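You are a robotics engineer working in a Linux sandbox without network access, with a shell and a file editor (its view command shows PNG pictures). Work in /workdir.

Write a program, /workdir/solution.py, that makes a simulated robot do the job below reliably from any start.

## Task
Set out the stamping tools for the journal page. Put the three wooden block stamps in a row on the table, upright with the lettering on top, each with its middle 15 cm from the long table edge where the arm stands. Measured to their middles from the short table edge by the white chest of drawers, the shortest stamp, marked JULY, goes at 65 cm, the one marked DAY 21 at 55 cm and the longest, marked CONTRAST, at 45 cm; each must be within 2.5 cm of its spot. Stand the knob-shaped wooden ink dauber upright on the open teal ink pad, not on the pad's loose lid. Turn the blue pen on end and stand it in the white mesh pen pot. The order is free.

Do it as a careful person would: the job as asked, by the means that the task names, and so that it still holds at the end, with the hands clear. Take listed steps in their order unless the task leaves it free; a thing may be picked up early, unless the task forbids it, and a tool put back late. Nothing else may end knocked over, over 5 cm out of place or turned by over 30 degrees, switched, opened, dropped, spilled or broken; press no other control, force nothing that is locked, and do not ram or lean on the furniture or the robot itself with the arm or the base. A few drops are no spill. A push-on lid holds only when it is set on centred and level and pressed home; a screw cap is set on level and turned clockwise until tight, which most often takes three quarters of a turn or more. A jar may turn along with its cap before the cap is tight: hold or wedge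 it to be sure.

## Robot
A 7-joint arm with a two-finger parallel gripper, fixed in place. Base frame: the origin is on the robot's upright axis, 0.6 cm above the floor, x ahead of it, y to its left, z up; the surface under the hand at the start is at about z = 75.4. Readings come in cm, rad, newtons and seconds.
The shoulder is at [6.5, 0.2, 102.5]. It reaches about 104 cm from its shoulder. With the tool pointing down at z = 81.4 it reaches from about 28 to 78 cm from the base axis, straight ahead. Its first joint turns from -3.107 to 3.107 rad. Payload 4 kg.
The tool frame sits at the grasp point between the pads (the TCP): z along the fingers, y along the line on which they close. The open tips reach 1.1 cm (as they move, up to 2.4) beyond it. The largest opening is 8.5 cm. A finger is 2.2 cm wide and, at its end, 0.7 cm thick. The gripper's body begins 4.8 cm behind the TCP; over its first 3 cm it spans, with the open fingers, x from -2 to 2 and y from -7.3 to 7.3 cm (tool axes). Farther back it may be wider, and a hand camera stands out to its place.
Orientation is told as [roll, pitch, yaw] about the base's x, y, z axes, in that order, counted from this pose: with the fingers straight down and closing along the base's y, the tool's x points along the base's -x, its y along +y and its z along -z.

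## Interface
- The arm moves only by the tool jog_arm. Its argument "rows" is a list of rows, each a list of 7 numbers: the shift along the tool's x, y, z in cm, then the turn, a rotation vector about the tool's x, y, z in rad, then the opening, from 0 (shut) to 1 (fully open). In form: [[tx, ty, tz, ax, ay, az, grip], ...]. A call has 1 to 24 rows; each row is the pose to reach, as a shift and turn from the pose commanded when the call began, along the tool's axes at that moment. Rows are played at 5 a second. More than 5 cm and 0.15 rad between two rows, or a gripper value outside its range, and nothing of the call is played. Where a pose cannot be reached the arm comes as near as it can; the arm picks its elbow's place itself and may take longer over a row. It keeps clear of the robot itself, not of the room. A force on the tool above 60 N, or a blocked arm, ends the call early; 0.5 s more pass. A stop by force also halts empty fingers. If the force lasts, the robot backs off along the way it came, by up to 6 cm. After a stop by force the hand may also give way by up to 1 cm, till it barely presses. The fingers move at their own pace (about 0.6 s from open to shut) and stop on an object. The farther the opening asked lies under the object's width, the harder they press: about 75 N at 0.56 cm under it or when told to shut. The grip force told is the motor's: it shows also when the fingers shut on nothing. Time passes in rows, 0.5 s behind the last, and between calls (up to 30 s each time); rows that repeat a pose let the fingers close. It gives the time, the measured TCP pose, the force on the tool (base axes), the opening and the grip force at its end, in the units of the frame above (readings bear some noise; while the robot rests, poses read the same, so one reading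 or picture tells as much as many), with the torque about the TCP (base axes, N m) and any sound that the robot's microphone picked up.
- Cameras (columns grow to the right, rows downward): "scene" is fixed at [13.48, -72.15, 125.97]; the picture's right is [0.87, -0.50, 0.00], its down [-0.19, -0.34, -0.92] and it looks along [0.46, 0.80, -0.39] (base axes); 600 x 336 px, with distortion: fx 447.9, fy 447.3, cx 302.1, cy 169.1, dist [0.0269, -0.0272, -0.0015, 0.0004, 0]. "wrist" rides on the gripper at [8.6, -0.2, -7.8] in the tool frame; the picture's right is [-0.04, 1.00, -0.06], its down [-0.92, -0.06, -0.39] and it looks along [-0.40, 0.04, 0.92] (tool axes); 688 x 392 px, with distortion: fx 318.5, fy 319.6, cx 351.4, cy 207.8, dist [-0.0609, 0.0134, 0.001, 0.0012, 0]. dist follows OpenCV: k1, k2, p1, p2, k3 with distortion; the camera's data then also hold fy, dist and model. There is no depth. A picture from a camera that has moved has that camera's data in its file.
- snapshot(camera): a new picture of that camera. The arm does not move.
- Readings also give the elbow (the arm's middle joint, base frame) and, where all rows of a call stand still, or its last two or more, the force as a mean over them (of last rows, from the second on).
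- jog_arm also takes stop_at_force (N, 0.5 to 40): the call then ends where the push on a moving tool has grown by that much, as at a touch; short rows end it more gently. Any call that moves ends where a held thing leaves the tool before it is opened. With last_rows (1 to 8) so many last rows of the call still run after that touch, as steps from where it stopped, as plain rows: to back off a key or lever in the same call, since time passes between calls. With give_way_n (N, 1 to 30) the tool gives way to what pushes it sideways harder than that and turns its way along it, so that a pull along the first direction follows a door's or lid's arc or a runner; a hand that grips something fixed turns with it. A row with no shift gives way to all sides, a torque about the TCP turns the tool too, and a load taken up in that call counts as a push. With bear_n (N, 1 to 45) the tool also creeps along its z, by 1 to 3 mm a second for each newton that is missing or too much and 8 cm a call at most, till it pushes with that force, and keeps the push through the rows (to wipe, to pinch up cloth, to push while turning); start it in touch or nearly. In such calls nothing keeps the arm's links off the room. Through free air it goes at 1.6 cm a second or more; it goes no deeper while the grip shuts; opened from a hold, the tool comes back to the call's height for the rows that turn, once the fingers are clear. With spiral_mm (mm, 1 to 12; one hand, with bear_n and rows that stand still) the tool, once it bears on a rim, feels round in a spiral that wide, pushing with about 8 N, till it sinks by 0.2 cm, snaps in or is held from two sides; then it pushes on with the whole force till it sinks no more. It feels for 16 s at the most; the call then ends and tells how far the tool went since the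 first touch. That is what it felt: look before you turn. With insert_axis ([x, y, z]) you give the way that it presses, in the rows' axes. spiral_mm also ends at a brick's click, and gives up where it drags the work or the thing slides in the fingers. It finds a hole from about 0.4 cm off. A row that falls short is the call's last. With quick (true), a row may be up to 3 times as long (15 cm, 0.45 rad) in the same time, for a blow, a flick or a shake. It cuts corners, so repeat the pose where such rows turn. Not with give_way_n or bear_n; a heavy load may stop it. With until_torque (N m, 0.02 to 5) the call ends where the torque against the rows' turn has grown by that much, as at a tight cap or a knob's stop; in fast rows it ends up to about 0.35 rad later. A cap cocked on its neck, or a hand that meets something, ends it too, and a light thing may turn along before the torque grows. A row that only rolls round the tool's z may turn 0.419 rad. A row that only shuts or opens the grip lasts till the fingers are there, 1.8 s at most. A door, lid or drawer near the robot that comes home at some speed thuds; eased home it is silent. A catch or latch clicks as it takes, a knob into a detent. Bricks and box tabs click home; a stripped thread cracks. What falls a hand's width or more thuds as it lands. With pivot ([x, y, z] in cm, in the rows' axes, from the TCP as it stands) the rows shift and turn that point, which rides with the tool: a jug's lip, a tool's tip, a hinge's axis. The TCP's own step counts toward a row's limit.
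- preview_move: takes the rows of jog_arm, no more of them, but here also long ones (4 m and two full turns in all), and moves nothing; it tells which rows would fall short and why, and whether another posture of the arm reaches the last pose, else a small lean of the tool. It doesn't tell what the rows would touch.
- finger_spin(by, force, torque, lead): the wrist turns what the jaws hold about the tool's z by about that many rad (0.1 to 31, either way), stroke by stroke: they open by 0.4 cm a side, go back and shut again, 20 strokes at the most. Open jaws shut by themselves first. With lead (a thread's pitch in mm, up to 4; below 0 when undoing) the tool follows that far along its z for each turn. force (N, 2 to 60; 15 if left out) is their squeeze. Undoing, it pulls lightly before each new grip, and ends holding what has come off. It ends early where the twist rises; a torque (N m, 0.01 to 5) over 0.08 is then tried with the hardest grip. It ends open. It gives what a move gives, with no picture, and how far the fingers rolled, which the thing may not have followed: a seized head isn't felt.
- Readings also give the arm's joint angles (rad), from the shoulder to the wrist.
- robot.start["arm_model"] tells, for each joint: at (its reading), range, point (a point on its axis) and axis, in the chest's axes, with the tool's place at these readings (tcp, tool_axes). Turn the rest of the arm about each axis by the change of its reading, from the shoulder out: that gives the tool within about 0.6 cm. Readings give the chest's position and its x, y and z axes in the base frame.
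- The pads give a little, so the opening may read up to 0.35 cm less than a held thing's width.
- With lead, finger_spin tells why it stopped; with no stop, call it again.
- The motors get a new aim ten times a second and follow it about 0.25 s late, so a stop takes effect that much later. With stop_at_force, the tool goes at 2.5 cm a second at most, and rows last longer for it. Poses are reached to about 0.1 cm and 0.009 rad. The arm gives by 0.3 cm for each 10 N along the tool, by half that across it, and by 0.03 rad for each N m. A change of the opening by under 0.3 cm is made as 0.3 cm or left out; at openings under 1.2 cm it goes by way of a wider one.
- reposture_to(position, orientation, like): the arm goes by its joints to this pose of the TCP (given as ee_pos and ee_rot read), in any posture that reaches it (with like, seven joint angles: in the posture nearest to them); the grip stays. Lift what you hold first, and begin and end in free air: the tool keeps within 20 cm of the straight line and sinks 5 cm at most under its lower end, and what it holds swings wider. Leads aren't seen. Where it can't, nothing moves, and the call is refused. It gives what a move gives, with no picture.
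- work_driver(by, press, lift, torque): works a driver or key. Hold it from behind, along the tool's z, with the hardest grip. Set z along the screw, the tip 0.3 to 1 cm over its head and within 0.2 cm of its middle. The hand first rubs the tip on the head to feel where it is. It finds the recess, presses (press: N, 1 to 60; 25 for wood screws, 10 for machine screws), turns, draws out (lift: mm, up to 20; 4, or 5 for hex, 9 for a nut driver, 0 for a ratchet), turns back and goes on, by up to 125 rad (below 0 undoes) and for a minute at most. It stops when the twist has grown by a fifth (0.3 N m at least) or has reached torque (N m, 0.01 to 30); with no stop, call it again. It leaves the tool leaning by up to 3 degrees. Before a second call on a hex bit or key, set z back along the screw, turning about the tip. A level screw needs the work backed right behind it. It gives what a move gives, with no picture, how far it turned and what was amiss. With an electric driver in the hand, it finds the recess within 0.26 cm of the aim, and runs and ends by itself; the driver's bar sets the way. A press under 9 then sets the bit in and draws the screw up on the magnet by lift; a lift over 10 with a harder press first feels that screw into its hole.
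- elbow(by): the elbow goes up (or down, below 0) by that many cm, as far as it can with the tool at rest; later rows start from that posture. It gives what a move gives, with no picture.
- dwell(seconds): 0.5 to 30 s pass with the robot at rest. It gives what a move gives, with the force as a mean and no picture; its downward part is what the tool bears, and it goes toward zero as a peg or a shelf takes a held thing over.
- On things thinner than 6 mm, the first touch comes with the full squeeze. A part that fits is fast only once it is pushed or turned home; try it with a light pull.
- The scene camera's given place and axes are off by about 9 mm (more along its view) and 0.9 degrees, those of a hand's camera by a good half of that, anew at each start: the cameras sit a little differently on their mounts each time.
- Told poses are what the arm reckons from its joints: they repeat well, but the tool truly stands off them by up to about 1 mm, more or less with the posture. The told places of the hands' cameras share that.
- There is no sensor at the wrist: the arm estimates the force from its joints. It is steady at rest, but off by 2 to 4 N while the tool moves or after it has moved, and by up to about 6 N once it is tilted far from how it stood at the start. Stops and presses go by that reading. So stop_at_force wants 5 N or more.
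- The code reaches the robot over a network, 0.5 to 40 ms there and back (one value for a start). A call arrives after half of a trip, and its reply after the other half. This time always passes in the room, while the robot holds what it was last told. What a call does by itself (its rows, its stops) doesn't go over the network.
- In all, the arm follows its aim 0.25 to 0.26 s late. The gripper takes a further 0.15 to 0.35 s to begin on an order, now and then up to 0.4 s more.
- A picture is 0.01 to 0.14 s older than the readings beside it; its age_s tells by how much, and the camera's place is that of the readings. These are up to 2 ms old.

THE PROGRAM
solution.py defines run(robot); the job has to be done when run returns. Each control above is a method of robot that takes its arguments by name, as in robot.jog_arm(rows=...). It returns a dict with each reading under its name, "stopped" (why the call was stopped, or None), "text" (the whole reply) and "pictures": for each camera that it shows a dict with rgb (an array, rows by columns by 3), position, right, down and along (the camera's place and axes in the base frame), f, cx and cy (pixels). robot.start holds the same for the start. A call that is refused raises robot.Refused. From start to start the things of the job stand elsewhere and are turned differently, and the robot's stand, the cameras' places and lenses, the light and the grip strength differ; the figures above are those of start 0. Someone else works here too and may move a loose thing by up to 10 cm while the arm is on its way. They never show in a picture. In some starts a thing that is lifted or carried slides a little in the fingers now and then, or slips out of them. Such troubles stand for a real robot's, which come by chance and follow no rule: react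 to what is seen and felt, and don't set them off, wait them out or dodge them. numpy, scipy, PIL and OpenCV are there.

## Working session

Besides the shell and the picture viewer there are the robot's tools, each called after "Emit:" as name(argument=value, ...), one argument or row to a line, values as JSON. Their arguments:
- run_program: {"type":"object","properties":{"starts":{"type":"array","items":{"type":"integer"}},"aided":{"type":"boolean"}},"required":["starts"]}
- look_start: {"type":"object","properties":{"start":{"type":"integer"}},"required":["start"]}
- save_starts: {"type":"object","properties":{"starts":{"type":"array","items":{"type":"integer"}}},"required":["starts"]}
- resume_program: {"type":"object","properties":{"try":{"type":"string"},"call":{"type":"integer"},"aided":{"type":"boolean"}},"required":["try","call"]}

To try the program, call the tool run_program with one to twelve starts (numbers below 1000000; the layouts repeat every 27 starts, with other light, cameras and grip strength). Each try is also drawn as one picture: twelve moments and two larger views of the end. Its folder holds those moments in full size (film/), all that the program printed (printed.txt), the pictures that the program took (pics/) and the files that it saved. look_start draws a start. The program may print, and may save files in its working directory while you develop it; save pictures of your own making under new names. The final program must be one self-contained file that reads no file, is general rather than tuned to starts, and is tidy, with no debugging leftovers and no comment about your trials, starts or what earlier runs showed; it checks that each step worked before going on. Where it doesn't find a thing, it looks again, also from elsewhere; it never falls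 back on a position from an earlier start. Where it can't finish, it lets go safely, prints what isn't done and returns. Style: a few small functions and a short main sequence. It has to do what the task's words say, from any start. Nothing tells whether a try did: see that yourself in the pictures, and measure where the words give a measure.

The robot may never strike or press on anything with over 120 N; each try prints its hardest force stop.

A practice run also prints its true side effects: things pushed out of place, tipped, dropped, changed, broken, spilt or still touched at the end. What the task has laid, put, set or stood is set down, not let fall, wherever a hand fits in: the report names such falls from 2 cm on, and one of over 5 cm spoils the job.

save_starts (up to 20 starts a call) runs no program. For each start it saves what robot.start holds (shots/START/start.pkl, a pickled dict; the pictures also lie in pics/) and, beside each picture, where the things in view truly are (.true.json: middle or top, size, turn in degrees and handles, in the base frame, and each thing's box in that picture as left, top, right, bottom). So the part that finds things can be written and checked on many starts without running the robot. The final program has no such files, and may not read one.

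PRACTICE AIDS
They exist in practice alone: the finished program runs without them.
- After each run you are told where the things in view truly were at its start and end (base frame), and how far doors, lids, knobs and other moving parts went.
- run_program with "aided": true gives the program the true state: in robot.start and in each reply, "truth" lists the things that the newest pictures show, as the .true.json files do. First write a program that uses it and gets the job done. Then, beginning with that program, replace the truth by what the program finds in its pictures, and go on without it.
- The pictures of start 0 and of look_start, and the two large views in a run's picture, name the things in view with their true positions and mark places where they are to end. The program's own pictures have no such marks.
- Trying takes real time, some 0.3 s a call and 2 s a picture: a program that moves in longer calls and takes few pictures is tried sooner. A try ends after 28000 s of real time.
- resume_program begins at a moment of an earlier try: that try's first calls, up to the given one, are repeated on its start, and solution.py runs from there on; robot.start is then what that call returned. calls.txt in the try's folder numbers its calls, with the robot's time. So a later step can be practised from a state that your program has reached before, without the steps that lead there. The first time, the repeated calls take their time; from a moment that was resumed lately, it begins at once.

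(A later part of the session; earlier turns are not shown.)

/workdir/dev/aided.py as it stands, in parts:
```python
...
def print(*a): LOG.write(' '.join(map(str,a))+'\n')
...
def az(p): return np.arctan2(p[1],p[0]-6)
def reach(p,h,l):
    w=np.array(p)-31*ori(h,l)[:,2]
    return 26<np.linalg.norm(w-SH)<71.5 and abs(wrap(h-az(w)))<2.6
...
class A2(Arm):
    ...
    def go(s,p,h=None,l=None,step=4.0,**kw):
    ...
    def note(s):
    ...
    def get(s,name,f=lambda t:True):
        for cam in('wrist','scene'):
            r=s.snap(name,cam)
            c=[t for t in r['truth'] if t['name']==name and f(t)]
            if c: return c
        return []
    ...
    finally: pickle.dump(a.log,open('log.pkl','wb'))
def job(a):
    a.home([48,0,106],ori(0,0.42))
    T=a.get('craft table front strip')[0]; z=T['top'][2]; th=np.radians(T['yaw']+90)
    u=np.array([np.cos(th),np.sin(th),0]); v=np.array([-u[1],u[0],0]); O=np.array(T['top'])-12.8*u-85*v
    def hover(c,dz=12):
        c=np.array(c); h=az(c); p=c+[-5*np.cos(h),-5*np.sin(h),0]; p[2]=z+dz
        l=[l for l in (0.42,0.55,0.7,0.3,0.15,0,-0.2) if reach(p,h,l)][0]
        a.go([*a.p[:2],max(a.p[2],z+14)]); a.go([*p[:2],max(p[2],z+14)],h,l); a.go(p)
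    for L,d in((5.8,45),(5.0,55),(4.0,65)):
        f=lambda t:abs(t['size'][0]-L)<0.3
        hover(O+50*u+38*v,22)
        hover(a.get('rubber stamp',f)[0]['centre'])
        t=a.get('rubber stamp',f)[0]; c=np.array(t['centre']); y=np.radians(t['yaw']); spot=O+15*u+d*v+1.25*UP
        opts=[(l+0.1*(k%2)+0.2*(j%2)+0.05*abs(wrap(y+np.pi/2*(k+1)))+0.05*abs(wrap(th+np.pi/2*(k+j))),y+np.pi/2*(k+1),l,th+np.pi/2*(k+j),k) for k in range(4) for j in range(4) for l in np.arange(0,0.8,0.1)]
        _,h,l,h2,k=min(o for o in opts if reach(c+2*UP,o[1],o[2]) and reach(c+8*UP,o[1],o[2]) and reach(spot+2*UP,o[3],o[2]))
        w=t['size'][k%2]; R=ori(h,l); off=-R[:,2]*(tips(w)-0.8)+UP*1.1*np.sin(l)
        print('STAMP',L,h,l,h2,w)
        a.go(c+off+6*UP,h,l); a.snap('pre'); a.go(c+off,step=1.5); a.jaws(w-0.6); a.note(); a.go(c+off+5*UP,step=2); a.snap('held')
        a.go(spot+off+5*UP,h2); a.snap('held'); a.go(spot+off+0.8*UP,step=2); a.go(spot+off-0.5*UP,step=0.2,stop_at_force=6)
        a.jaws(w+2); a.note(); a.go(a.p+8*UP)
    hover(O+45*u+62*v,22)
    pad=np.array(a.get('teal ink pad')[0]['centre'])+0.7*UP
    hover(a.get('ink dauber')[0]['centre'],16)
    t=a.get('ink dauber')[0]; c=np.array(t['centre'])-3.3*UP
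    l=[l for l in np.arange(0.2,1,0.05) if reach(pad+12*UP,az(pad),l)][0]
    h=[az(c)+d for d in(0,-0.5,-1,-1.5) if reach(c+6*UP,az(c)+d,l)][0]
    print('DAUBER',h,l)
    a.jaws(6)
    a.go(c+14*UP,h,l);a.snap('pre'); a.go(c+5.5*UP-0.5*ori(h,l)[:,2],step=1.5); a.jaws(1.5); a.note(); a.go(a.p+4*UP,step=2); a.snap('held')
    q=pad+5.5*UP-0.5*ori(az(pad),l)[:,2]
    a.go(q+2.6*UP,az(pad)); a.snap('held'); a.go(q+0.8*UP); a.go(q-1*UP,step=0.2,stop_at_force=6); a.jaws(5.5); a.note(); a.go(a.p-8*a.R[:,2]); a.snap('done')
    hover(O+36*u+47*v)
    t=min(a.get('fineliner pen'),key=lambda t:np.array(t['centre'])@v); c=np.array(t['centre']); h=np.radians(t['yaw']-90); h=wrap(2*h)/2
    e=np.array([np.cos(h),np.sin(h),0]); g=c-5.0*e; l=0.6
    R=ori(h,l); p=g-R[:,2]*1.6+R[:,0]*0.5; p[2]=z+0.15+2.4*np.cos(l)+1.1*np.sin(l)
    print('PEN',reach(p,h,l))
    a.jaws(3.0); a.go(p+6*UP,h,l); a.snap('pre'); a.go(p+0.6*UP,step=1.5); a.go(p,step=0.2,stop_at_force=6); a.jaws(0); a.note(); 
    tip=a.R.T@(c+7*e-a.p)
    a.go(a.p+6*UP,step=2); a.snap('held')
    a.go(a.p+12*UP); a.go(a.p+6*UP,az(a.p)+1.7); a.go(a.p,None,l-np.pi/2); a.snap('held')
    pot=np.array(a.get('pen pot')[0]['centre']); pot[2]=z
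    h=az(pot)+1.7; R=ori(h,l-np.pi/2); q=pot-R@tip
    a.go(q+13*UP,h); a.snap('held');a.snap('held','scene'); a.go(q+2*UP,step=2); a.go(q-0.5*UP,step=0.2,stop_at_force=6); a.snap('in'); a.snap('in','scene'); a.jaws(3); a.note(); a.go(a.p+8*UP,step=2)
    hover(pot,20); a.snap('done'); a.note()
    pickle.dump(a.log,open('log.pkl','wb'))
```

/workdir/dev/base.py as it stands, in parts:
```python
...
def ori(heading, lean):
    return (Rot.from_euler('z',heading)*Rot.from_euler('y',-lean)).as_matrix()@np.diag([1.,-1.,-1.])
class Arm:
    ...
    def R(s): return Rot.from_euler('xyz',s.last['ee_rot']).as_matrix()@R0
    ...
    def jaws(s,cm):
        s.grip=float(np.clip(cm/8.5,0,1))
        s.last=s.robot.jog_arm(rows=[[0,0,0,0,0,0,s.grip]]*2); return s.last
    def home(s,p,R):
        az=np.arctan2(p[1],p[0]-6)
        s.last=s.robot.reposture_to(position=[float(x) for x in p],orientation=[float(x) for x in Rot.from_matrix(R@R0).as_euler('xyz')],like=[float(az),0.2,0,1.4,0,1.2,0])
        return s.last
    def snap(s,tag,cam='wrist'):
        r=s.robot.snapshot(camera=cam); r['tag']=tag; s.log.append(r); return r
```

View /workdir/dev/m.png

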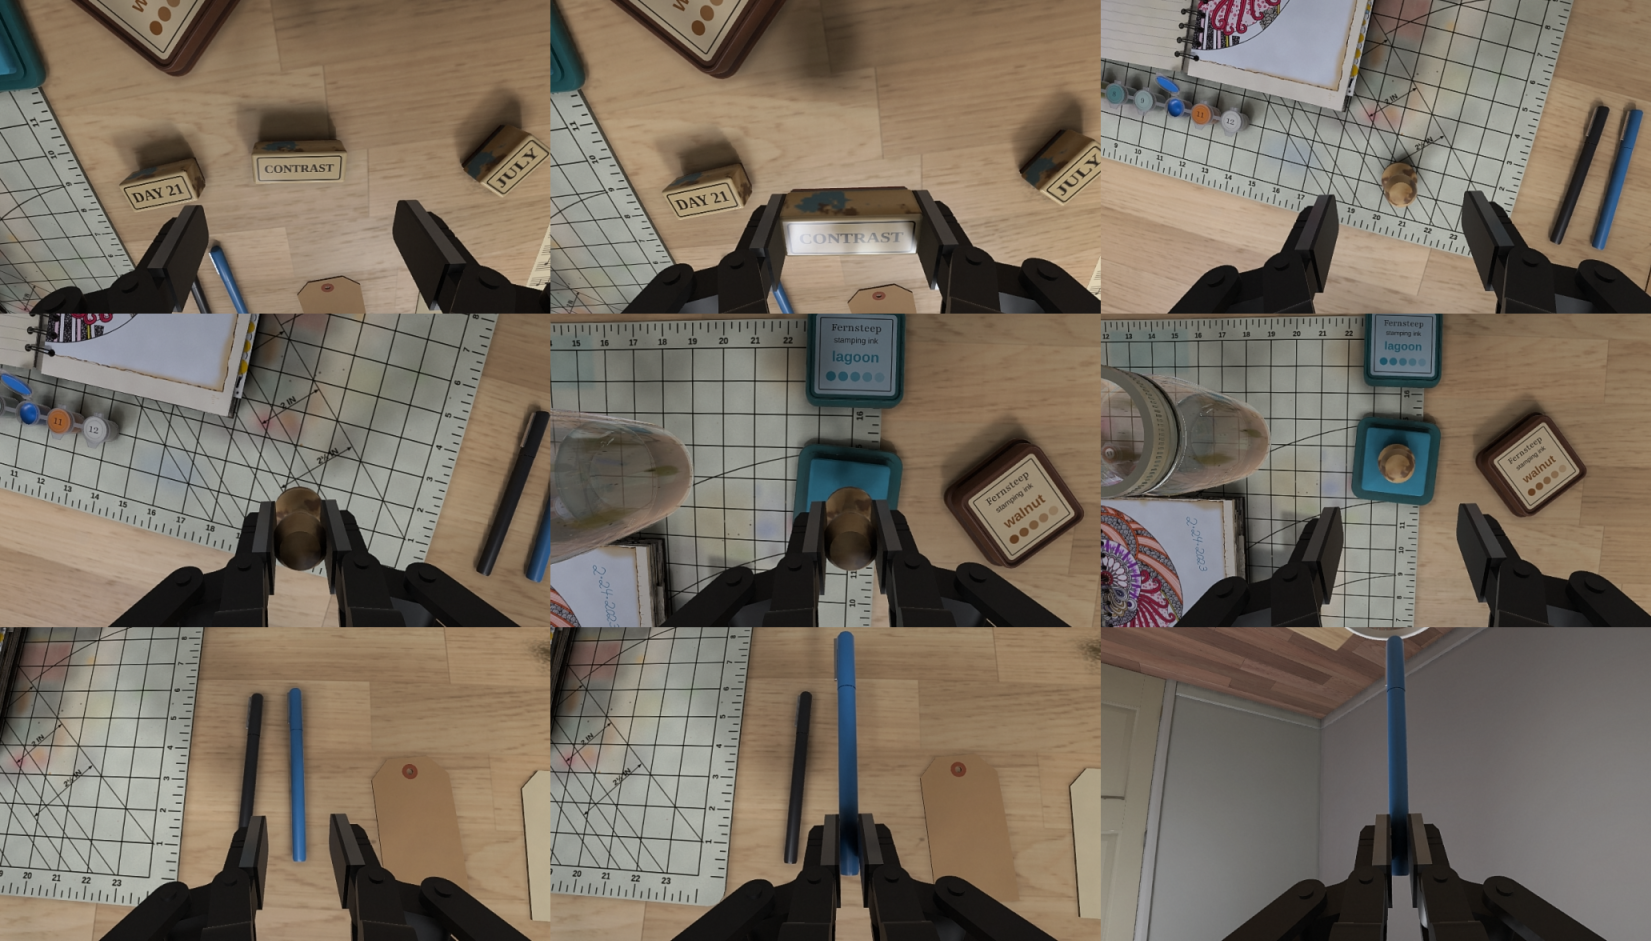

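```bash
cd /workdir; python3 - <<'E'
import pickle,json,numpy as np,cv2
def ray(s,px):
    d=pickle.load(open(f'shots/{s}/start.pkl','rb'))['pictures']['scene']
    T=[t for t in json.load(open(f'shots/{s}/pics/000_scene.true.json'))['things']+json.load(open(f'shots/{s}/pics/000_wrist.true.json'))['things'] if 'strip' in t['name'] and 'top' in t][0]
    th=np.radians(T['yaw']+90);u=np.array([np.cos(th),np.sin(th),0]); v=np.array([-u[1],u[0],0]); O=np.array(T['top'])-12.8*u-85*v
    M=np.array([u,v,[0,0,1]])
    r=d['along']+d['right']*(px[0]-d['cx'])/d['f']+d['down']*(px[1]-d['cy'])/d['f']
    return M@(d['position']-O),M@r/np.linalg.norm(r)
def tri(L):
    A=sum(np.eye(3)-np.outer(r,r) for o,r in L); b=sum((np.eye(3)-np.outer(r,r))@o for o,r in L); x=np.linalg.solve(A,b)
    return x.round(1),[round(np.linalg.norm(np.cross(x-o,r)),1) for o,r in L]
print('shelf corner',tri([ray(0,(582,38)),ray(1,(237,44)),ray(8,(192,18))]))
print('jar top',tri([ray(0,(335,119)),ray(1,(84,189)),ray(8,(73,223))]))
print('chest corner',tri([ray(1,(372,140)),ray(8,(331,131))]))
E
python3 - <<'E'
s=open('/workdir/dev/aided.py').read()
head=s[:s.index("def job(a):")]
job='''def job(a):
    robot=a.robot; rng=np.random.default_rng(int(abs(robot.start['pictures']['wrist']['f']*10)))
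    z0=75.4
    def view(xy,H,h,tag,first=False):
        cam=np.array([xy[0],xy[1],z0+H])
        for l in sorted(np.arange(-0.3,1.0,0.06),key=lambda l:abs(l-0.42)):
            p=cam-ori(h,l)@[8.1,0,-7.8]
            if reach(p,h,l): break
        if first: a.home(p,ori(h,l)); a.h,a.l=h,l
        else: a.go(p,h,l)
        r=a.snap(tag); r['state']={k:a.last[k] for k in('ee_pos','ee_rot','opening')}; return r
    seen={}
    for t in robot.start['truth']: seen[t['name']]=t
    first=True
    for i,rad in enumerate((34,52,70)):
        for h in np.linspace(-1,0.8,5)[::1 if i%2==0 else -1]*(1,0.9,0.75)[i]:
            r=view([6+rad*np.cos(h),rad*np.sin(h)],42,h,'survey',first); first=False
            for t in r['truth']: seen[t['name']]=t
    T=seen['craft table front strip']; z=z0=T['top'][2]; th=np.radians(T['yaw']+90)
    u=np.array([np.cos(th),np.sin(th),0]); v=np.array([-u[1],u[0],0]); O=np.array(T['top'])-12.8*u-85*v
    def close(c,tag):
        c=np.array(c[:2])+rng.normal(0,1.5,2); h=az(c); e=np.array([np.cos(h),np.sin(h)]); n=np.array([-e[1],e[0]])
        a.go([*a.p[:2],max(a.p[2],z+17)]); a.jaws(8.5)
        for i,j in((0,0),(-5,-6),(4,-8),(5,6),(-4,8)): view(c+i*e+j*n,28,h,tag)
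    close(O+50*u+38*v,'stamps'); close(seen['ink dauber']['centre'],'dauber'); close(seen['teal ink pad']['centre'],'pad'); close(O+36*u+47*v,'pen'); close(seen['pen pot']['centre'],'pot')
    def carry(g,w,h,l,g2,h2,l2,depth=1.2):
        a.jaws(min(8.5,w+3))
        p=g-depth*ori(h,l)[:,2]; p[2]=max(p[2],z+0.5+2.4*np.cos(l)+1.1*abs(np.sin(l))); rel=ori(h,l).T@(g-p)
        a.go([*a.p[:2],max(a.p[2],z+17)]); a.go([*p[:2],z+17],h,l); a.go(p,step=2); a.jaws(0); a.go([*p[:2],z+17],step=2)
        q=g2-ori(h2,l2)@rel
        a.go([*q[:2],z+17],h2,l2); a.go(q+1.5*UP); a.go(q-0.5*UP,step=0.25,stop_at_force=7); a.snap('setdown','scene'); a.jaws(min(8.5,w+2.5)); a.note(); a.go(a.p-5*a.R[:,2]+2*UP); a.go([*a.p[:2],z+17])
    def stamp(L): 
        t=a.get('rubber stamp',lambda t:abs(t['size'][0]-L)<0.3)[0]; return np.array(t['centre']),np.radians(t['yaw'])
    side,over=((5.8,5.0),(5.0,5.8))[rng.integers(2)]
    view((O+50*u+38*v)[:2],30,0,'find'); (c1,y1),(c2,y2),(c3,y3)=stamp(side),stamp(over),stamp(4.0)
    s1=O+16*u+62*v+1.2*UP; s2=O+18*u+74*v+1.2*UP; s3=O+20*u+48*v+2*UP
    carry(c3+0.8*np.array([np.cos(y3),np.sin(y3),0]),2.4,y3,0.0,s3+0.8*UP,-1.5,1.2)
    carry(c1,side,y1+np.pi/2,-0.1,s1,-1.5+rng.uniform(-.3,.3),1.15)
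    carry(c2,over,y2+np.pi/2,-0.1,s2,-1.4,1.15)
    close(s3,'end'); close(s1,'side')
    view(s2[:2],30,az(s2),'find'); c2,_=stamp(over)
    carry(c2,over,-1.4,-0.45,s2,-1.2,1.12); close(s2,'over')
    c=np.array(seen['ink dauber']['centre']); s4=O+14*u+86*v+1.4*UP
    carry(c+2.2*UP,2.4,az(c),0.0,s4,-1.0,1.15); close(s4,'lying')
'''
open('/workdir/dev/collect.py','w').write(head+job)
E
cat dev/base.py dev/collect.py > solution.py
```

```text
shelf corner (array([81.4, 21.8, 42. ]), [np.float64(2.2), np.float64(1.7), np.float64(3.8)])
jar top (array([62.5, 77. , 12.9]), [np.float64(0.5), np.float64(0.9), np.float64(0.4)])
chest corner (array([53.2, -9.6, 10.2]), [np.float64(0.1), np.float64(0.1)])
```

Emit:
run_program(
  starts=[0,1,6,8,10,15,18,20],
  aided=true,
)

```text
start 0: the program ran to its end; ended at 247 s after 211 calls; force stops 0; side effects: stamp day tipped; stamp contrast tipped; dauber tipped; picture: runs/007_start0/film.png
truly, at the start (base frame, cm): rubber stamp middle [76.5, -16.5, 76.6], turned -36.0 degrees; craft table front strip top [36.4, 39.1, 75.4], turned -86.0 degrees; rubber stamp middle [76.5, 6.6, 76.6], turned -81.0 degrees; rubber stamp middle [77.6, -2.9, 76.6], turned -93.0 degrees; ink dauber middle [59.2, 14.1, 79.0], turned 38.0 degrees; teal ink pad middle [87.9, 16.6, 76.4], turned 179.0 degrees; fineliner pen middle [62.5, 3.8, 75.9], turned 97.0 degrees; pen pot middle [48.2, -22.2, 80.3], turned -25.0 degrees; chipboard tag middle [60.6, -6.3, 75.5], turned -116.0 degrees; fineliner pen middle [61.7, 7.4, 75.9], turned 92.0 degrees
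truly, at the end (base frame, cm): rubber stamp middle [76.5, -16.5, 76.6], turned -36.0 degrees; craft table front strip top [36.4, 39.1, 75.4], turned -86.0 degrees; rubber stamp middle [42.3, 28.6, 76.6], turned -159.0 degrees; rubber stamp middle [41.2, 17.4, 76.5], turned 179.0 degrees; ink dauber middle [39.0, 38.8, 76.8], turned 37.0 degrees; teal ink pad middle [87.9, 16.6, 76.4], turned 179.0 degrees; fineliner pen middle [62.5, 3.8, 75.9], turned 97.0 degrees; pen pot middle [48.2, -22.2, 80.3], turned -25.0 degrees; orange paint lid middle [56.8, 42.5, 77.4], turned to -0.0 degrees (shut 0.0, open 150.0); white paint lid middle [57.1, 39.5, 77.4], turned to -0.0 degrees (shut 0.0, open 150.0); mint paint lid middle [56.3, 48.4, 77.4], turned to -0.0 degrees (shut 0.0, open 150.0); bright paint strip middle [56.5, 46.9, 76.5], turned -86.0 degrees; blue paint lid middle [58.7, 45.6, 78.2], turned to 125.0 degrees (shut 0.0, open 150.0); doodle page middle [71.3, 38.2, 77.8], its own corners [[60.0, 44.4, 77.8], [61.0, 30.1, 77.8], [82.8, 31.6, 77.8], [81.5, 46.6, 77.8]], 100% lying open; junk journal middle [71.7, 38.8, 76.9], turned -86.0 degrees; lined page middle [69.9, 53.8, 77.8], its own corners [[58.3, 59.3, 77.7], [60.0, 45.1, 77.8], [81.6, 47.3, 77.8], [79.8, 63.4, 77.8]], 100% lying open
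truly, parts that move: white paint lid turns from 0 (shut) to 150 (open) degrees: -0 at the start, -0 to -0 on the way, -0 at the end; blue paint lid turns from 0 (shut) to 150 (open) degrees: 125 at the start, 125 to 125 on the way, 125 at the end; orange paint lid turns from 0 (shut) to 150 (open) degrees: -0 at the start, -0 to -0 on the way, -0 at the end; mint paint lid turns from 0 (shut) to 150 (open) degrees: -0 at the start, -0 to -0 on the way, -0 at the end; teal paint lid turns from 0 (shut) to 150 (open) degrees: -0 at the start, -0 to -0 on the way, -0 at the end; yellow paint lid turns from 0 (shut) to 150 (open) degrees: -0 at the start, -0 to -0 on the way, -0 at the end; heat tool switch turns from -12 (shut) to 12 (open) degrees: -12 at the start, -12 to -12 on the way, -12 at the end; coral paint lid turns from 0 (shut) to 150 (open) degrees: -0 at the start, -0 to -0 on the way, -0 at the end

start 1: the program crashed; ended at 185 s after 171 calls; force stops 0; side effects: stamp day tipped; stamp contrast tipped; stamp july tipped; picture: runs/007_start1/film.png
truly, at the start (base frame, cm): rubber stamp middle [69.9, -1.5, 76.5], turned -34.0 degrees; craft table front strip top [27.8, 52.6, 75.3], turned -84.0 degrees; rubber stamp middle [69.1, 21.5, 76.5], turned -79.0 degrees; rubber stamp middle [70.5, 12.1, 76.5], turned -91.0 degrees; ink dauber middle [58.2, 39.6, 78.9], turned 107.0 degrees; teal ink pad middle [80.1, 32.0, 76.3], turned -179.0 degrees; fineliner pen middle [55.1, 18.3, 75.7], turned 99.0 degrees; pen pot middle [35.8, -10.7, 80.2], turned -106.0 degrees
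truly, at the end (base frame, cm): rubber stamp middle [38.7, 17.6, 77.3], turned -86.0 degrees; craft table front strip top [27.8, 52.6, 75.3], turned -84.0 degrees; rubber stamp middle [33.5, 31.0, 76.5], turned 179.0 degrees; rubber stamp middle [34.1, 43.2, 76.4], turned -162.0 degrees; ink dauber middle [58.2, 39.6, 78.9], turned 107.0 degrees; teal ink pad middle [80.1, 32.0, 76.3], turned -179.0 degrees; fineliner pen middle [55.1, 18.3, 75.7], turned 99.0 degrees; pen pot middle [35.8, -10.7, 80.2], turned -106.0 degrees; white paint lid middle [48.4, 53.7, 77.3], turned to -0.0 degrees (shut 0.0, open 150.0); orange paint lid middle [48.1, 56.7, 77.3], turned to -0.0 degrees (shut 0.0, open 150.0); fineliner pen middle [54.3, 21.8, 75.7], turned 94.0 degrees; blue paint lid middle [49.8, 59.9, 78.1], turned to 125.0 degrees (shut 0.0, open 150.0); bright paint strip middle [47.6, 61.1, 76.3], turned -84.0 degrees; mint paint lid middle [47.3, 62.6, 77.3], turned to -0.0 degrees (shut 0.0, open 150.0); teal paint lid middle [47.0, 65.6, 77.3], turned to -0.0 degrees (shut 0.0, open 150.0); pen cap middle [59.6, 22.3, 75.7], turned 94.0 degrees
truly, parts that move: white paint lid turns from 0 (shut) to 150 (open) degrees: -0 at the start, -0 to -0 on the way, -0 at the end; orange paint lid turns from 0 (shut) to 150 (open) degrees: -0 at the start, -0 to -0 on the way, -0 at the end; blue paint lid turns from 0 (shut) to 150 (open) degrees: 125 at the start, 125 to 125 on the way, 125 at the end; heat tool switch turns from -12 (shut) to 12 (open) degrees: -12 at the start, -12 to -12 on the way, -12 at the end; pale blue paint lid turns from 0 (shut) to 150 (open) degrees: -0 at the start, -0 to -0 on the way, -0 at the end; mint paint lid turns from 0 (shut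) to 150 (open) degrees: -0 at the start, -0 to -0 on the way, -0 at the end; teal paint lid turns from 0 (shut) to 150 (open) degrees: -0 at the start, -0 to -0 on the way, -0 at the end; coral paint lid turns from 0 (shut) to 150 (open) degrees: -0 at the start, -0 to -0 on the way, -0 at the end
Traceback (most recent call last):
  File "solution.py", line 71, in run
    try: job(a)
         ~~~^^^
  File "solution.py", line 114, in job
    carry(c2,over,-1.4,-0.45,s2,-1.2,1.12); close(s2,'over')
    ~~~~~^^^^^^^^^^^^^^^^^^^^^^^^^^^^^^^^^
  File "solution.py", line 103, in carry
    a.go([*q[:2],z+17],h2,l2); a.go(q+1.5*UP); a.go(q-0.5*UP,step=0.25,stop_at_force=7); a.snap('setdown','scene'); a.jaws(min(8.5,w+2.5)); a.note(); a.go(a.p-5*a.R[:,2]+2*UP); a.go([*a.p[:2],z+17])
                                               ~~~~^^^^^^^^^^^^^^^^^^^^^^^^^^^^^^^^^^^^
  File "solution.py", line 49, in go
    s.last=s.robot.jog_arm(rows=[[float(x) for x in r] for r in rows],**kw)
           ~~~~~~~~~~~~~~~^^^^^^^^^^^^^^^^^^^^^^^^^^^^^^^^^^^^^^^^^^^^^^^^^
Refused: row 1 steps farther than a row can; nothing moved

start 6: the program crashed; ended at 0 s after 1 calls; force stops 0; side effects: none; picture: runs/007_start6/film.png
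truly, at the start (base frame, cm): rubber stamp middle [71.9, -20.4, 77.1], turned -34.0 degrees; craft table front strip top [29.6, 33.5, 75.9], turned -84.0 degrees; rubber stamp middle [71.0, 2.7, 77.1], turned -79.0 degrees; rubber stamp middle [72.5, -6.7, 77.1], turned -91.0 degrees; ink dauber middle [63.8, 19.4, 79.5], turned 49.0 degrees; teal ink pad middle [81.9, 13.1, 76.9], turned -179.0 degrees; fineliner pen middle [57.0, -0.7, 76.3], turned 99.0 degrees; pen pot middle [30.8, -27.4, 80.8], turned -130.0 degrees; fineliner pen middle [56.2, 2.9, 76.3], turned 94.0 degrees; white paint lid middle [50.2, 34.8, 77.9], turned to -0.0 degrees (shut 0.0, open 150.0); orange paint lid middle [49.8, 37.7, 77.9], turned to -0.0 degrees (shut 0.0, open 150.0); pen cap middle [61.5, 3.4, 76.3], turned 94.0 degrees; pen cap middle [62.3, 0.2, 76.3], turned 99.0 degrees; blue paint lid middle [51.6, 41.0, 78.7], turned to 125.0 degrees (shut 0.0, open 150.0)
truly, at the end (base frame, cm): rubber stamp middle [71.9, -20.4, 77.1], turned -34.0 degrees; craft table front strip top [29.6, 33.5, 75.9], turned -84.0 degrees; rubber stamp middle [71.0, 2.7, 77.1], turned -79.0 degrees; rubber stamp middle [72.5, -6.7, 77.1], turned -91.0 degrees; ink dauber middle [63.8, 19.4, 79.5], turned 49.0 degrees; teal ink pad middle [81.9, 13.1, 76.9], turned -179.0 degrees; fineliner pen middle [57.0, -0.7, 76.3], turned 99.0 degrees; pen pot middle [30.8, -27.4, 80.8], turned -130.0 degrees; fineliner pen middle [56.2, 2.9, 76.3], turned 94.0 degrees; white paint lid middle [50.2, 34.8, 77.9], turned to -0.0 degrees (shut 0.0, open 150.0); orange paint lid middle [49.8, 37.7, 77.9], turned to -0.0 degrees (shut 0.0, open 150.0); pen cap middle [61.5, 3.4, 76.3], turned 94.0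 degrees; pen cap middle [62.3, 0.2, 76.3], turned 99.0 degrees; blue paint lid middle [51.6, 41.0, 78.7], turned to 125.0 degrees (shut 0.0, open 150.0)
truly, parts that move: white paint lid turns from 0 (shut) to 150 (open) degrees: -0 at the start, -0 to -0 on the way, -0 at the end; orange paint lid turns from 0 (shut) to 150 (open) degrees: -0 at the start, -0 to -0 on the way, -0 at the end; blue paint lid turns from 0 (shut) to 150 (open) degrees: 125 at the start, 125 to 125 on the way, 125 at the end
Traceback (most recent call last):
  File "solution.py", line 71, in run
    try: job(a)
         ~~~^^^
  File "solution.py", line 89, in job
    r=view([6+rad*np.cos(h),rad*np.sin(h)],42,h,'survey',first); first=False
  File "solution.py", line 81, in view
    if first: a.home(p,ori(h,l)); a.h,a.l=h,l
              ~~~~~~^^^^^^^^^^^^
  File "solution.py", line 27, in home
    s.last=s.robot.reposture_to(position=[float(x) for x in p],orientation=[float(x) for x in Rot.from_matrix(R@R0).as_euler('xyz')],like=[float(az),0.2,0,1.4,0,1.2,0])
           ~~~~~~~~~~~~~~~~~~~~^^^^^^^^^^^^^^^^^^^^^^^^^^^^^^^^^^^^^^^^^^^^^^^^^^^^^^^^^^^^^^^^^^^^^^^^^^^^^^^^^^^^^^^^^^^^^^^^^^^^^^^^^^^^^^^^^^^^^^^^^^^^^^^^^^^^^^^^^
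Refused: it found no way there; nothing moved

start 8: the program crashed; ended at 225 s after 196 calls; force stops 0; side effects: stamp day tipped; dauber tipped; dauber is still touched; stamp day was dropped, not set down; rubber stamp was let fall 7 cm into its place; picture: runs/007_start8/film.png
truly, at the start (base frame, cm): rubber stamp middle [68.1, -36.7, 77.8], turned -45.0 degrees; craft table front strip top [36.3, 24.0, 76.6], turned -95.0 degrees; rubber stamp middle [71.4, -13.9, 77.8], turned -90.0 degrees; rubber stamp middle [71.2, -23.4, 77.8], turned -102.0 degrees; ink dauber middle [59.9, 0.8, 80.2], turned 92.0 degrees; teal ink pad middle [84.1, -5.5, 77.6], turned 171.0 degrees; fineliner pen middle [57.1, -14.6, 77.1], turned 88.0 degrees; pen pot middle [34.7, -42.7, 81.5], turned -143.0 degrees; fineliner pen middle [56.9, -10.9, 77.1], turned 83.0 degrees; chipboard tag middle [58.8, -23.1, 76.7], turned -96.0 degrees; pen cap middle [62.4, -14.7, 77.1], turned 88.0 degrees; pen cap middle [62.2, -11.4, 77.1], turned 83.0 degrees; chipboard tag middle [54.7, -36.6, 76.7], turned -98.0 degrees
truly, at the end (base frame, cm): rubber stamp middle [42.2, 18.9, 77.8], turned 151.0 degrees; rubber stamp middle [71.2, -23.4, 77.8], turned -102.0 degrees; ink dauber middle [48.0, 14.4, 90.7], turned 56.0 degrees; teal ink pad middle [84.1, -5.5, 77.6], turned 171.0 degrees; fineliner pen middle [57.1, -14.6, 77.1], turned 88.0 degrees; pen pot middle [34.7, -42.7, 81.5], turned -143.0 degrees; white paint lid middle [56.8, 21.5, 78.6], turned to -0.0 degrees (shut 0.0, open 150.0); orange paint lid middle [57.0, 24.5, 78.6], turned to -0.0 degrees (shut 0.0, open 150.0); blue paint lid middle [59.3, 27.3, 79.4], turned to 125.0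 degrees (shut 0.0, open 150.0); bright paint strip middle [57.3, 28.9, 77.7], turned -95.0 degrees; mint paint lid middle [57.3, 30.4, 78.6], turned to -0.0 degrees (shut 0.0, open 150.0); teal paint lid middle [57.5, 33.4, 78.6], turned to -0.0 degrees (shut 0.0, open 150.0); yellow paint lid middle [57.7, 36.4, 78.6], turned to -0.0 degrees (shut 0.0, open 150.0); doodle page middle [70.7, 18.2, 79.0], its own corners [[60.4, 25.9, 79.0], [59.4, 11.6, 79.0], [81.1, 10.0, 79.0], [82.0, 25.1, 79.0]], 100% lying open; junk journal middle [71.2, 18.8, 78.1], turned -95.0 degrees; fineliner pen middle [56.9, -10.9, 77.1], turned 83.0 degrees
truly, parts that move: white paint lid turns from 0 (shut) to 150 (open) degrees: -0 at the start, -0 to -0 on the way, -0 at the end; orange paint lid turns from 0 (shut) to 150 (open) degrees: -0 at the start, -0 to -0 on the way, -0 at the end; blue paint lid turns from 0 (shut) to 150 (open) degrees: 125 at the start, 125 to 125 on the way, 125 at the end; mint paint lid turns from 0 (shut) to 150 (open) degrees: -0 at the start, -0 to -0 on the way, -0 at the end; teal paint lid turns from 0 (shut) to 150 (open) degrees: -0 at the start, -0 to -0 on the way, -0 at the end; yellow paint lid turns from 0 (shut) to 150 (open) degrees: -0 at the start, -0 to -0 on the way, -0 at the end; coral paint lid turns from 0 (shut) to 150 (open) degrees: -0 at the start, -0 to -0 on the way, -0 at the end; pale blue paint lid turns from 0 (shut) to 150 (open) degrees: -0 at the start, -0 to -0 on the way, -0 at the end
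Traceback (most recent call last):
  File "solution.py", line 71, in run
    try: job(a)
         ~~~^^^
  File "solution.py", line 116, in job
    carry(c+2.2*UP,2.4,az(c),0.0,s4,-1.0,1.15); close(s4,'lying')
    ~~~~~^^^^^^^^^^^^^^^^^^^^^^^^^^^^^^^^^^^^^
  File "solution.py", line 103, in carry
    a.go([*q[:2],z+17],h2,l2); a.go(q+1.5*UP); a.go(q-0.5*UP,step=0.25,stop_at_force=7); a.snap('setdown','scene'); a.jaws(min(8.5,w+2.5)); a.note(); a.go(a.p-5*a.R[:,2]+2*UP); a.go([*a.p[:2],z+17])
                                               ~~~~^^^^^^^^^^^^^^^^^^^^^^^^^^^^^^^^^^^^
  File "solution.py", line 49, in go
    s.last=s.robot.jog_arm(rows=[[float(x) for x in r] for r in rows],**kw)
           ~~~~~~~~~~~~~~~^^^^^^^^^^^^^^^^^^^^^^^^^^^^^^^^^^^^^^^^^^^^^^^^^
Refused: row 1 steps farther than a row can; nothing moved

start 10: the program crashed; ended at 0 s after 1 calls; force stops 0; side effects: none; picture: runs/007_start10/film.png
truly, at the start (base frame, cm): rubber stamp middle [71.9, -28.0, 78.2], turned -40.0 degrees; craft table front strip top [35.8, 30.2, 76.9], turned -90.0 degrees; rubber stamp middle [73.6, -5.0, 78.2], turned -85.0 degrees; rubber stamp middle [74.0, -14.5, 78.2], turned -97.0 degrees; ink dauber middle [78.3, 6.5, 80.5], turned 9.0 degrees; teal ink pad middle [85.6, 4.2, 77.9], turned 175.0 degrees; fineliner pen middle [59.3, -6.8, 77.4], turned 93.0 degrees; pen pot middle [33.6, -23.1, 81.8], turned -37.0 degrees
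truly, at the end (base frame, cm): rubber stamp middle [71.9, -28.0, 78.2], turned -40.0 degrees; craft table front strip top [35.8, 30.2, 76.9], turned -90.0 degrees; rubber stamp middle [73.6, -5.0, 78.2], turned -85.0 degrees; rubber stamp middle [74.0, -14.5, 78.2], turned -97.0 degrees; ink dauber middle [78.3, 6.5, 80.5], turned 9.0 degrees; teal ink pad middle [85.6, 4.2, 77.9], turned 175.0 degrees; fineliner pen middle [59.3, -6.8, 77.4], turned 93.0 degrees; pen pot middle [33.6, -23.1, 81.8], turned -37.0 degrees
Traceback (most recent call last):
  File "solution.py", line 71, in run
    try: job(a)
         ~~~^^^
  File "solution.py", line 89, in job
    r=view([6+rad*np.cos(h),rad*np.sin(h)],42,h,'survey',first); first=False
  File "solution.py", line 81, in view
    if first: a.home(p,ori(h,l)); a.h,a.l=h,l
              ~~~~~~^^^^^^^^^^^^
  File "solution.py", line 27, in home
    s.last=s.robot.reposture_to(position=[float(x) for x in p],orientation=[float(x) for x in Rot.from_matrix(R@R0).as_euler('xyz')],like=[float(az),0.2,0,1.4,0,1.2,0])
           ~~~~~~~~~~~~~~~~~~~~^^^^^^^^^^^^^^^^^^^^^^^^^^^^^^^^^^^^^^^^^^^^^^^^^^^^^^^^^^^^^^^^^^^^^^^^^^^^^^^^^^^^^^^^^^^^^^^^^^^^^^^^^^^^^^^^^^^^^^^^^^^^^^^^^^^^^^^^^
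Refused: it found no way there; nothing moved

start 15: the program crashed; ended at 225 s after 196 calls; force stops 0; side effects: dauber tipped; dauber is still touched; picture: runs/007_start15/film.png
truly, at the start (base frame, cm): rubber stamp middle [78.7, -33.5, 78.1], turned -33.0 degrees; craft table front strip top [35.6, 19.8, 76.8], turned -83.0 degrees; rubber stamp middle [77.5, -10.5, 78.1], turned -78.0 degrees; rubber stamp middle [79.1, -19.9, 78.1], turned -90.0 degrees; ink dauber middle [72.8, 5.5, 80.4], turned 153.0 degrees; teal ink pad middle [88.3, 0.1, 77.9], turned -178.0 degrees; fineliner pen middle [63.6, -14.0, 77.3], turned 100.0 degrees; pen pot middle [40.1, -40.5, 81.7], turned 45.0 degrees; white paint lid middle [56.2, 21.3, 78.8], turned to -0.0 degrees (shut 0.0, open 150.0); orange paint lid middle [55.8, 24.3, 78.8], turned to -0.0 degrees (shut 0.0, open 150.0); blue paint lid middle [57.5, 27.5, 79.7], turned to 125.0 degrees (shut 0.0, open 150.0)
truly, at the end (base frame, cm): rubber stamp middle [78.7, -33.5, 78.1], turned -33.0 degrees; rubber stamp middle [77.5, -10.5, 78.1], turned -78.0 degrees; rubber stamp middle [79.1, -19.9, 78.1], turned -90.0 degrees; ink dauber middle [51.0, 14.5, 90.9], turned 105.0 degrees; teal ink pad middle [88.3, 0.1, 77.9], turned -178.0 degrees; fineliner pen middle [63.6, -14.0, 77.3], turned 100.0 degrees; pen pot middle [40.1, -40.5, 81.7], turned 45.0 degrees; white paint lid middle [56.2, 21.3, 78.8], turned to -0.0 degrees (shut 0.0, open 150.0); orange paint lid middle [55.8, 24.3, 78.8], turned to -0.0 degrees (shut 0.0, open 150.0); blue paint lid middle [57.5, 27.5, 79.7], turned to 125.0 degrees (shut 0.0, open 150.0); bright paint strip middle [55.3, 28.7,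 77.9], turned -83.0 degrees; mint paint lid middle [55.0, 30.2, 78.8], turned to -0.0 degrees (shut 0.0, open 150.0); teal paint lid middle [54.6, 33.1, 78.8], turned to -0.0 degrees (shut 0.0, open 150.0); yellow paint lid middle [54.2, 36.1, 78.8], turned to -0.0 degrees (shut 0.0, open 150.0); doodle page middle [70.5, 20.8, 79.2], its own corners [[58.9, 26.4, 79.2], [60.7, 12.2, 79.2], [82.4, 14.9, 79.2], [80.2, 29.7, 79.2]], 100% lying open; junk journal middle [70.9, 21.5, 78.4], turned -83.0 degrees
truly, parts that move: white paint lid turns from 0 (shut) to 150 (open) degrees: -0 at the start, -0 to -0 on the way, -0 at the end; orange paint lid turns from 0 (shut) to 150 (open) degrees: -0 at the start, -0 to -0 on the way, -0 at the end; blue paint lid turns from 0 (shut) to 150 (open) degrees: 125 at the start, 125 to 125 on the way, 125 at the end; mint paint lid turns from 0 (shut) to 150 (open) degrees: -0 at the start, -0 to -0 on the way, -0 at the end; teal paint lid turns from 0 (shut) to 150 (open) degrees: -0 at the start, -0 to -0 on the way, -0 at the end; yellow paint lid turns from 0 (shut) to 150 (open) degrees: -0 at the start, -0 to -0 on the way, -0 at the end; pale blue paint lid turns from 0 (shut) to 150 (open) degrees: -0 at the start, -0 to -0 on the way, -0 at the end; coral paint lid turns from 0 (shut) to 150 (open) degrees: -0 at the start, -0 to -0 on the way, -0 at the end
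Traceback (most recent call last):
  File "solution.py", line 71, in run
    try: job(a)
         ~~~^^^
  File "solution.py", line 116, in job
    carry(c+2.2*UP,2.4,az(c),0.0,s4,-1.0,1.15); close(s4,'lying')
    ~~~~~^^^^^^^^^^^^^^^^^^^^^^^^^^^^^^^^^^^^^
  File "solution.py", line 103, in carry
    a.go([*q[:2],z+17],h2,l2); a.go(q+1.5*UP); a.go(q-0.5*UP,step=0.25,stop_at_force=7); a.snap('setdown','scene'); a.jaws(min(8.5,w+2.5)); a.note(); a.go(a.p-5*a.R[:,2]+2*UP); a.go([*a.p[:2],z+17])
                                               ~~~~^^^^^^^^^^^^^^^^^^^^^^^^^^^^^^^^^^^^
  File "solution.py", line 49, in go
    s.last=s.robot.jog_arm(rows=[[float(x) for x in r] for r in rows],**kw)
           ~~~~~~~~~~~~~~~^^^^^^^^^^^^^^^^^^^^^^^^^^^^^^^^^^^^^^^^^^^^^^^^^
Refused: row 1 steps farther than a row can; nothing moved

start 18: the program ran to its end; ended at 250 s after 211 calls; force stops 0; side effects: stamp day tipped; dauber tipped; picture: runs/007_start18/film.png
truly, at the start (base frame, cm): rubber stamp middle [72.6, -27.1, 77.2], turned -40.0 degrees; craft table front strip top [35.6, 30.6, 76.0], turned -90.0 degrees; rubber stamp middle [73.9, -4.1, 77.2], turned -85.0 degrees; rubber stamp middle [74.5, -13.6, 77.2], turned -97.0 degrees; ink dauber middle [76.4, 13.8, 79.6], turned 22.0 degrees; teal ink pad middle [85.8, 5.3, 77.0], turned 176.0 degrees; fineliner pen middle [59.7, -6.1, 76.4], turned 93.0 degrees; pen pot middle [30.7, -38.2, 80.9], turned -85.0 degrees; chipboard tag middle [53.8, -15.5, 76.0], turned -121.0 degrees; chipboard tag middle [61.6, -26.7, 76.0], turned -89.0 degrees; fineliner pen middle [59.1, -2.5, 76.4], turned 88.0 degrees; sheet music scrap middle [59.6, -38.2, 76.0], its own corners [[53.6, -33.5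, 76.0], [53.6, -43.0, 76.0], [65.7, -42.8, 76.0], [65.6, -33.4, 76.0]], 100% lying open
truly, at the end (base frame, cm): rubber stamp middle [72.6, -27.1, 77.2], turned -40.0 degrees; craft table front strip top [35.6, 30.6, 76.0], turned -90.0 degrees; rubber stamp middle [39.0, 8.4, 77.2], turned 167.0 degrees; rubber stamp middle [74.5, -13.6, 77.2], turned -97.0 degrees; ink dauber middle [37.9, 29.9, 77.4], turned 67.0 degrees; teal ink pad middle [85.8, 5.3, 77.0], turned 176.0 degrees; fineliner pen middle [59.7, -6.1, 76.4], turned 93.0 degrees; pen pot middle [30.7, -38.2, 80.9], turned -85.0 degrees; orange paint lid middle [56.2, 32.8, 78.0], turned to -0.0 degrees (shut 0.0, open 150.0); white paint lid middle [56.2, 29.8, 78.0], turned to -0.0 degrees (shut 0.0, open 150.0); bright paint strip middle [56.1, 37.3, 77.0], turned -90.0 degrees; blue paint lid middle [58.2, 35.9, 78.8], turned to 125.0 degrees (shut 0.0, open 150.0)
truly, parts that move: white paint lid turns from 0 (shut) to 150 (open) degrees: -0 at the start, -0 to -0 on the way, -0 at the end; orange paint lid turns from 0 (shut) to 150 (open) degrees: -0 at the start, -0 to -0 on the way, -0 at the end; blue paint lid turns from 0 (shut) to 150 (open) degrees: 125 at the start, 125 to 125 on the way, 125 at the end; mint paint lid turns from 0 (shut) to 150 (open) degrees: -0 at the start, -0 to -0 on the way, -0 at the end; teal paint lid turns from 0 (shut) to 150 (open) degrees: -0 at the start, -0 to -0 on the way, -0 at the end; yellow paint lid turns from 0 (shut) to 150 (open) degrees: -0 at the start, -0 to -0 on the way, -0 at the end; heat tool switch turns from -12 (shut) to 12 (open) degrees: -12 at the start, -12 to -12 on the way, -12 at the end; pale blue paint lid turns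 from 0 (shut) to 150 (open) degrees: -0 at the start, -0 to -0 on the way, -0 at the end

start 20: the program ran to its end; ended at 237 s after 211 calls; force stops 0; side effects: stamp day tipped; dauber tipped; picture: runs/007_start20/film.png
truly, at the start (base frame, cm): rubber stamp middle [72.4, -28.4, 76.6], turned -44.0 degrees; craft table front strip top [39.8, 31.8, 75.3], turned -94.0 degrees; rubber stamp middle [75.4, -5.6, 76.6], turned -89.0 degrees; rubber stamp middle [75.3, -15.1, 76.6], turned -101.0 degrees; ink dauber middle [57.0, 12.0, 78.9], turned -71.0 degrees; teal ink pad middle [87.9, 2.9, 76.4], turned 172.0 degrees; fineliner pen middle [61.1, -6.5, 75.8], turned 89.0 degrees; pen pot middle [46.1, -21.5, 80.2], turned 121.0 degrees; chipboard tag middle [57.6, -28.2, 75.4], turned -83.0 degrees; sheet music scrap middle [58.7, -38.6, 75.3], its own corners [[53.0, -33.4, 75.3], [52.3, -42.9, 75.3], [64.4, -43.6, 75.3], [65.0, -34.2, 75.3]], 100% lying open
truly, at the end (base frame, cm): rubber stamp middle [72.4, -28.4, 76.6], turned -44.0 degrees; craft table front strip top [39.8, 31.8, 75.3], turned -94.0 degrees; rubber stamp middle [41.5, 9.5, 76.5], turned 178.0 degrees; rubber stamp middle [75.3, -15.1, 76.6], turned -101.0 degrees; ink dauber middle [42.2, 31.1, 76.7], turned -149.0 degrees; teal ink pad middle [87.9, 2.9, 76.4], turned 172.0 degrees; fineliner pen middle [61.1, -6.5, 75.8], turned 89.0 degrees; pen pot middle [46.1, -21.5, 80.2], turned 121.0 degrees; white paint lid middle [60.3, 29.6, 77.3], turned to -0.0 degrees (shut 0.0, open 150.0); bright paint strip middle [60.7, 37.0, 76.4], turned -94.0 degrees
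truly, parts that move: white paint lid turns from 0 (shut) to 150 (open) degrees: -0 at the start, -0 to -0 on the way, -0 at the end; orange paint lid turns from 0 (shut) to 150 (open) degrees: -0 at the start, -0 to -0 on the way, -0 at the end; blue paint lid turns from 0 (shut) to 150 (open) degrees: 125 at the start, 125 to 125 on the way, 125 at the end; mint paint lid turns from 0 (shut) to 150 (open) degrees: -0 at the start, -0 to -0 on the way, -0 at the end; teal paint lid turns from 0 (shut) to 150 (open) degrees: -0 at the start, -0 to -0 on the way, -0 at the end; yellow paint lid turns from 0 (shut) to 150 (open) degrees: -0 at the start, -0 to -0 on the way, -0 at the end; heat tool switch turns from -12 (shut) to 12 (open) degrees: -12 at the start, -12 to -12 on the way, -12 at the end; pale blue paint lid turns from 0 (shut) to 150 (open) degrees: -0 at the start, -0 to -0 on the way, -0 at the end
```

```bash
cd /workdir; grep -v "^t.*o8.5" runs/007_start8/notes.txt | awk -F'[t ]' '1' | sed -n '30,200p' | grep -n -A3 -B3 -E "left the tool|out of reach" | cut -c1-230 | sed 's/out of reach, approached as far as the arm can/OOR/' | tail -42
```

```text
13-t172.8 p[36.48, 11.18, 96.15] f[-0.8, -0.7, -1.0] o8.01 ff0.0 
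14-t176.8 p[40.45, 12.97, 93.67] f[-0.6, -0.1, -1.2] o8.01 ff0.1 
15-t179.5 p[40.34, 13.03, 79.7] f[-1.2, -1.5, 1.0] o8.01 ff0.0 
16:t183.0 p[40.42, 12.93, 91.65] f[1.0, -2.1, -0.7] o2.61 ff2.2 ['stopped in row 7: the held thing left the tool; the commanded pose is now the measured one']
17-t187.1 p[39.77, 14.3, 93.55] f[-2.7, -4.0, 2.1] o0.0 ff16.0 
18-t188.4 p[39.84, 14.44, 79.83] f[-1.0, -3.8, 1.8] o0.0 ff15.8 
19-       ('rubber stamp', 5.0, 40.1, 17.3, 77.8, 133.0, 180) rel [-2.9 -1.3 -1.4]
--
28-t215.7 p[59.9, 0.88, 83.56] f[-0.1, -2.7, -1.1] o5.43 ff0.0 
29-t219.7 p[59.87, 0.77, 93.52] f[-0.7, -0.4, 0.3] o2.37 ff21.2 
30-       ('ink dauber', 3.2, 59.9, 0.8, 90.1, 92.0, 1) rel [ 0.  -0.   3.4]
31:t222.9 p[46.31, 15.7, 93.56] f[-0.9, -2.2, 0.5] o2.37 ff20.8 ['OOR: row 8 (row 8: joint 1 at its end (1 is at the shoulder); short by 0.7 cm and 0.035 rad)']
32-       ('ink dauber', 3.2, 48.1, 14.5, 91.0, 57.0, 39) rel [0.  0.  3.3]
33:t223.6 p[46.3, 15.68, 93.44] f[-0.9, -2.2, 0.4] o2.37 ff20.5 ['OOR: row 1 (row 1: joint 1 at its end (1 is at the shoulder); short by 3.8 cm and 0.0 rad)']
34-       ('ink dauber', 3.2, 48.1, 14.5, 90.8, 56.0, 39) rel [-0.  -0.   3.4]
35:t224.5 p[46.23, 15.63, 93.3] f[-1.3, -2.5, 0.6] o2.37 ff20.8 ['OOR: row 2 (row 2: joint 1 at its end (1 is at the shoulder); short by 0.4 cm and 0.0 rad)']
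36-       ('ink dauber', 3.2, 48.0, 14.4, 90.7, 56.0, 39) rel [0.  0.1 3.4]
```

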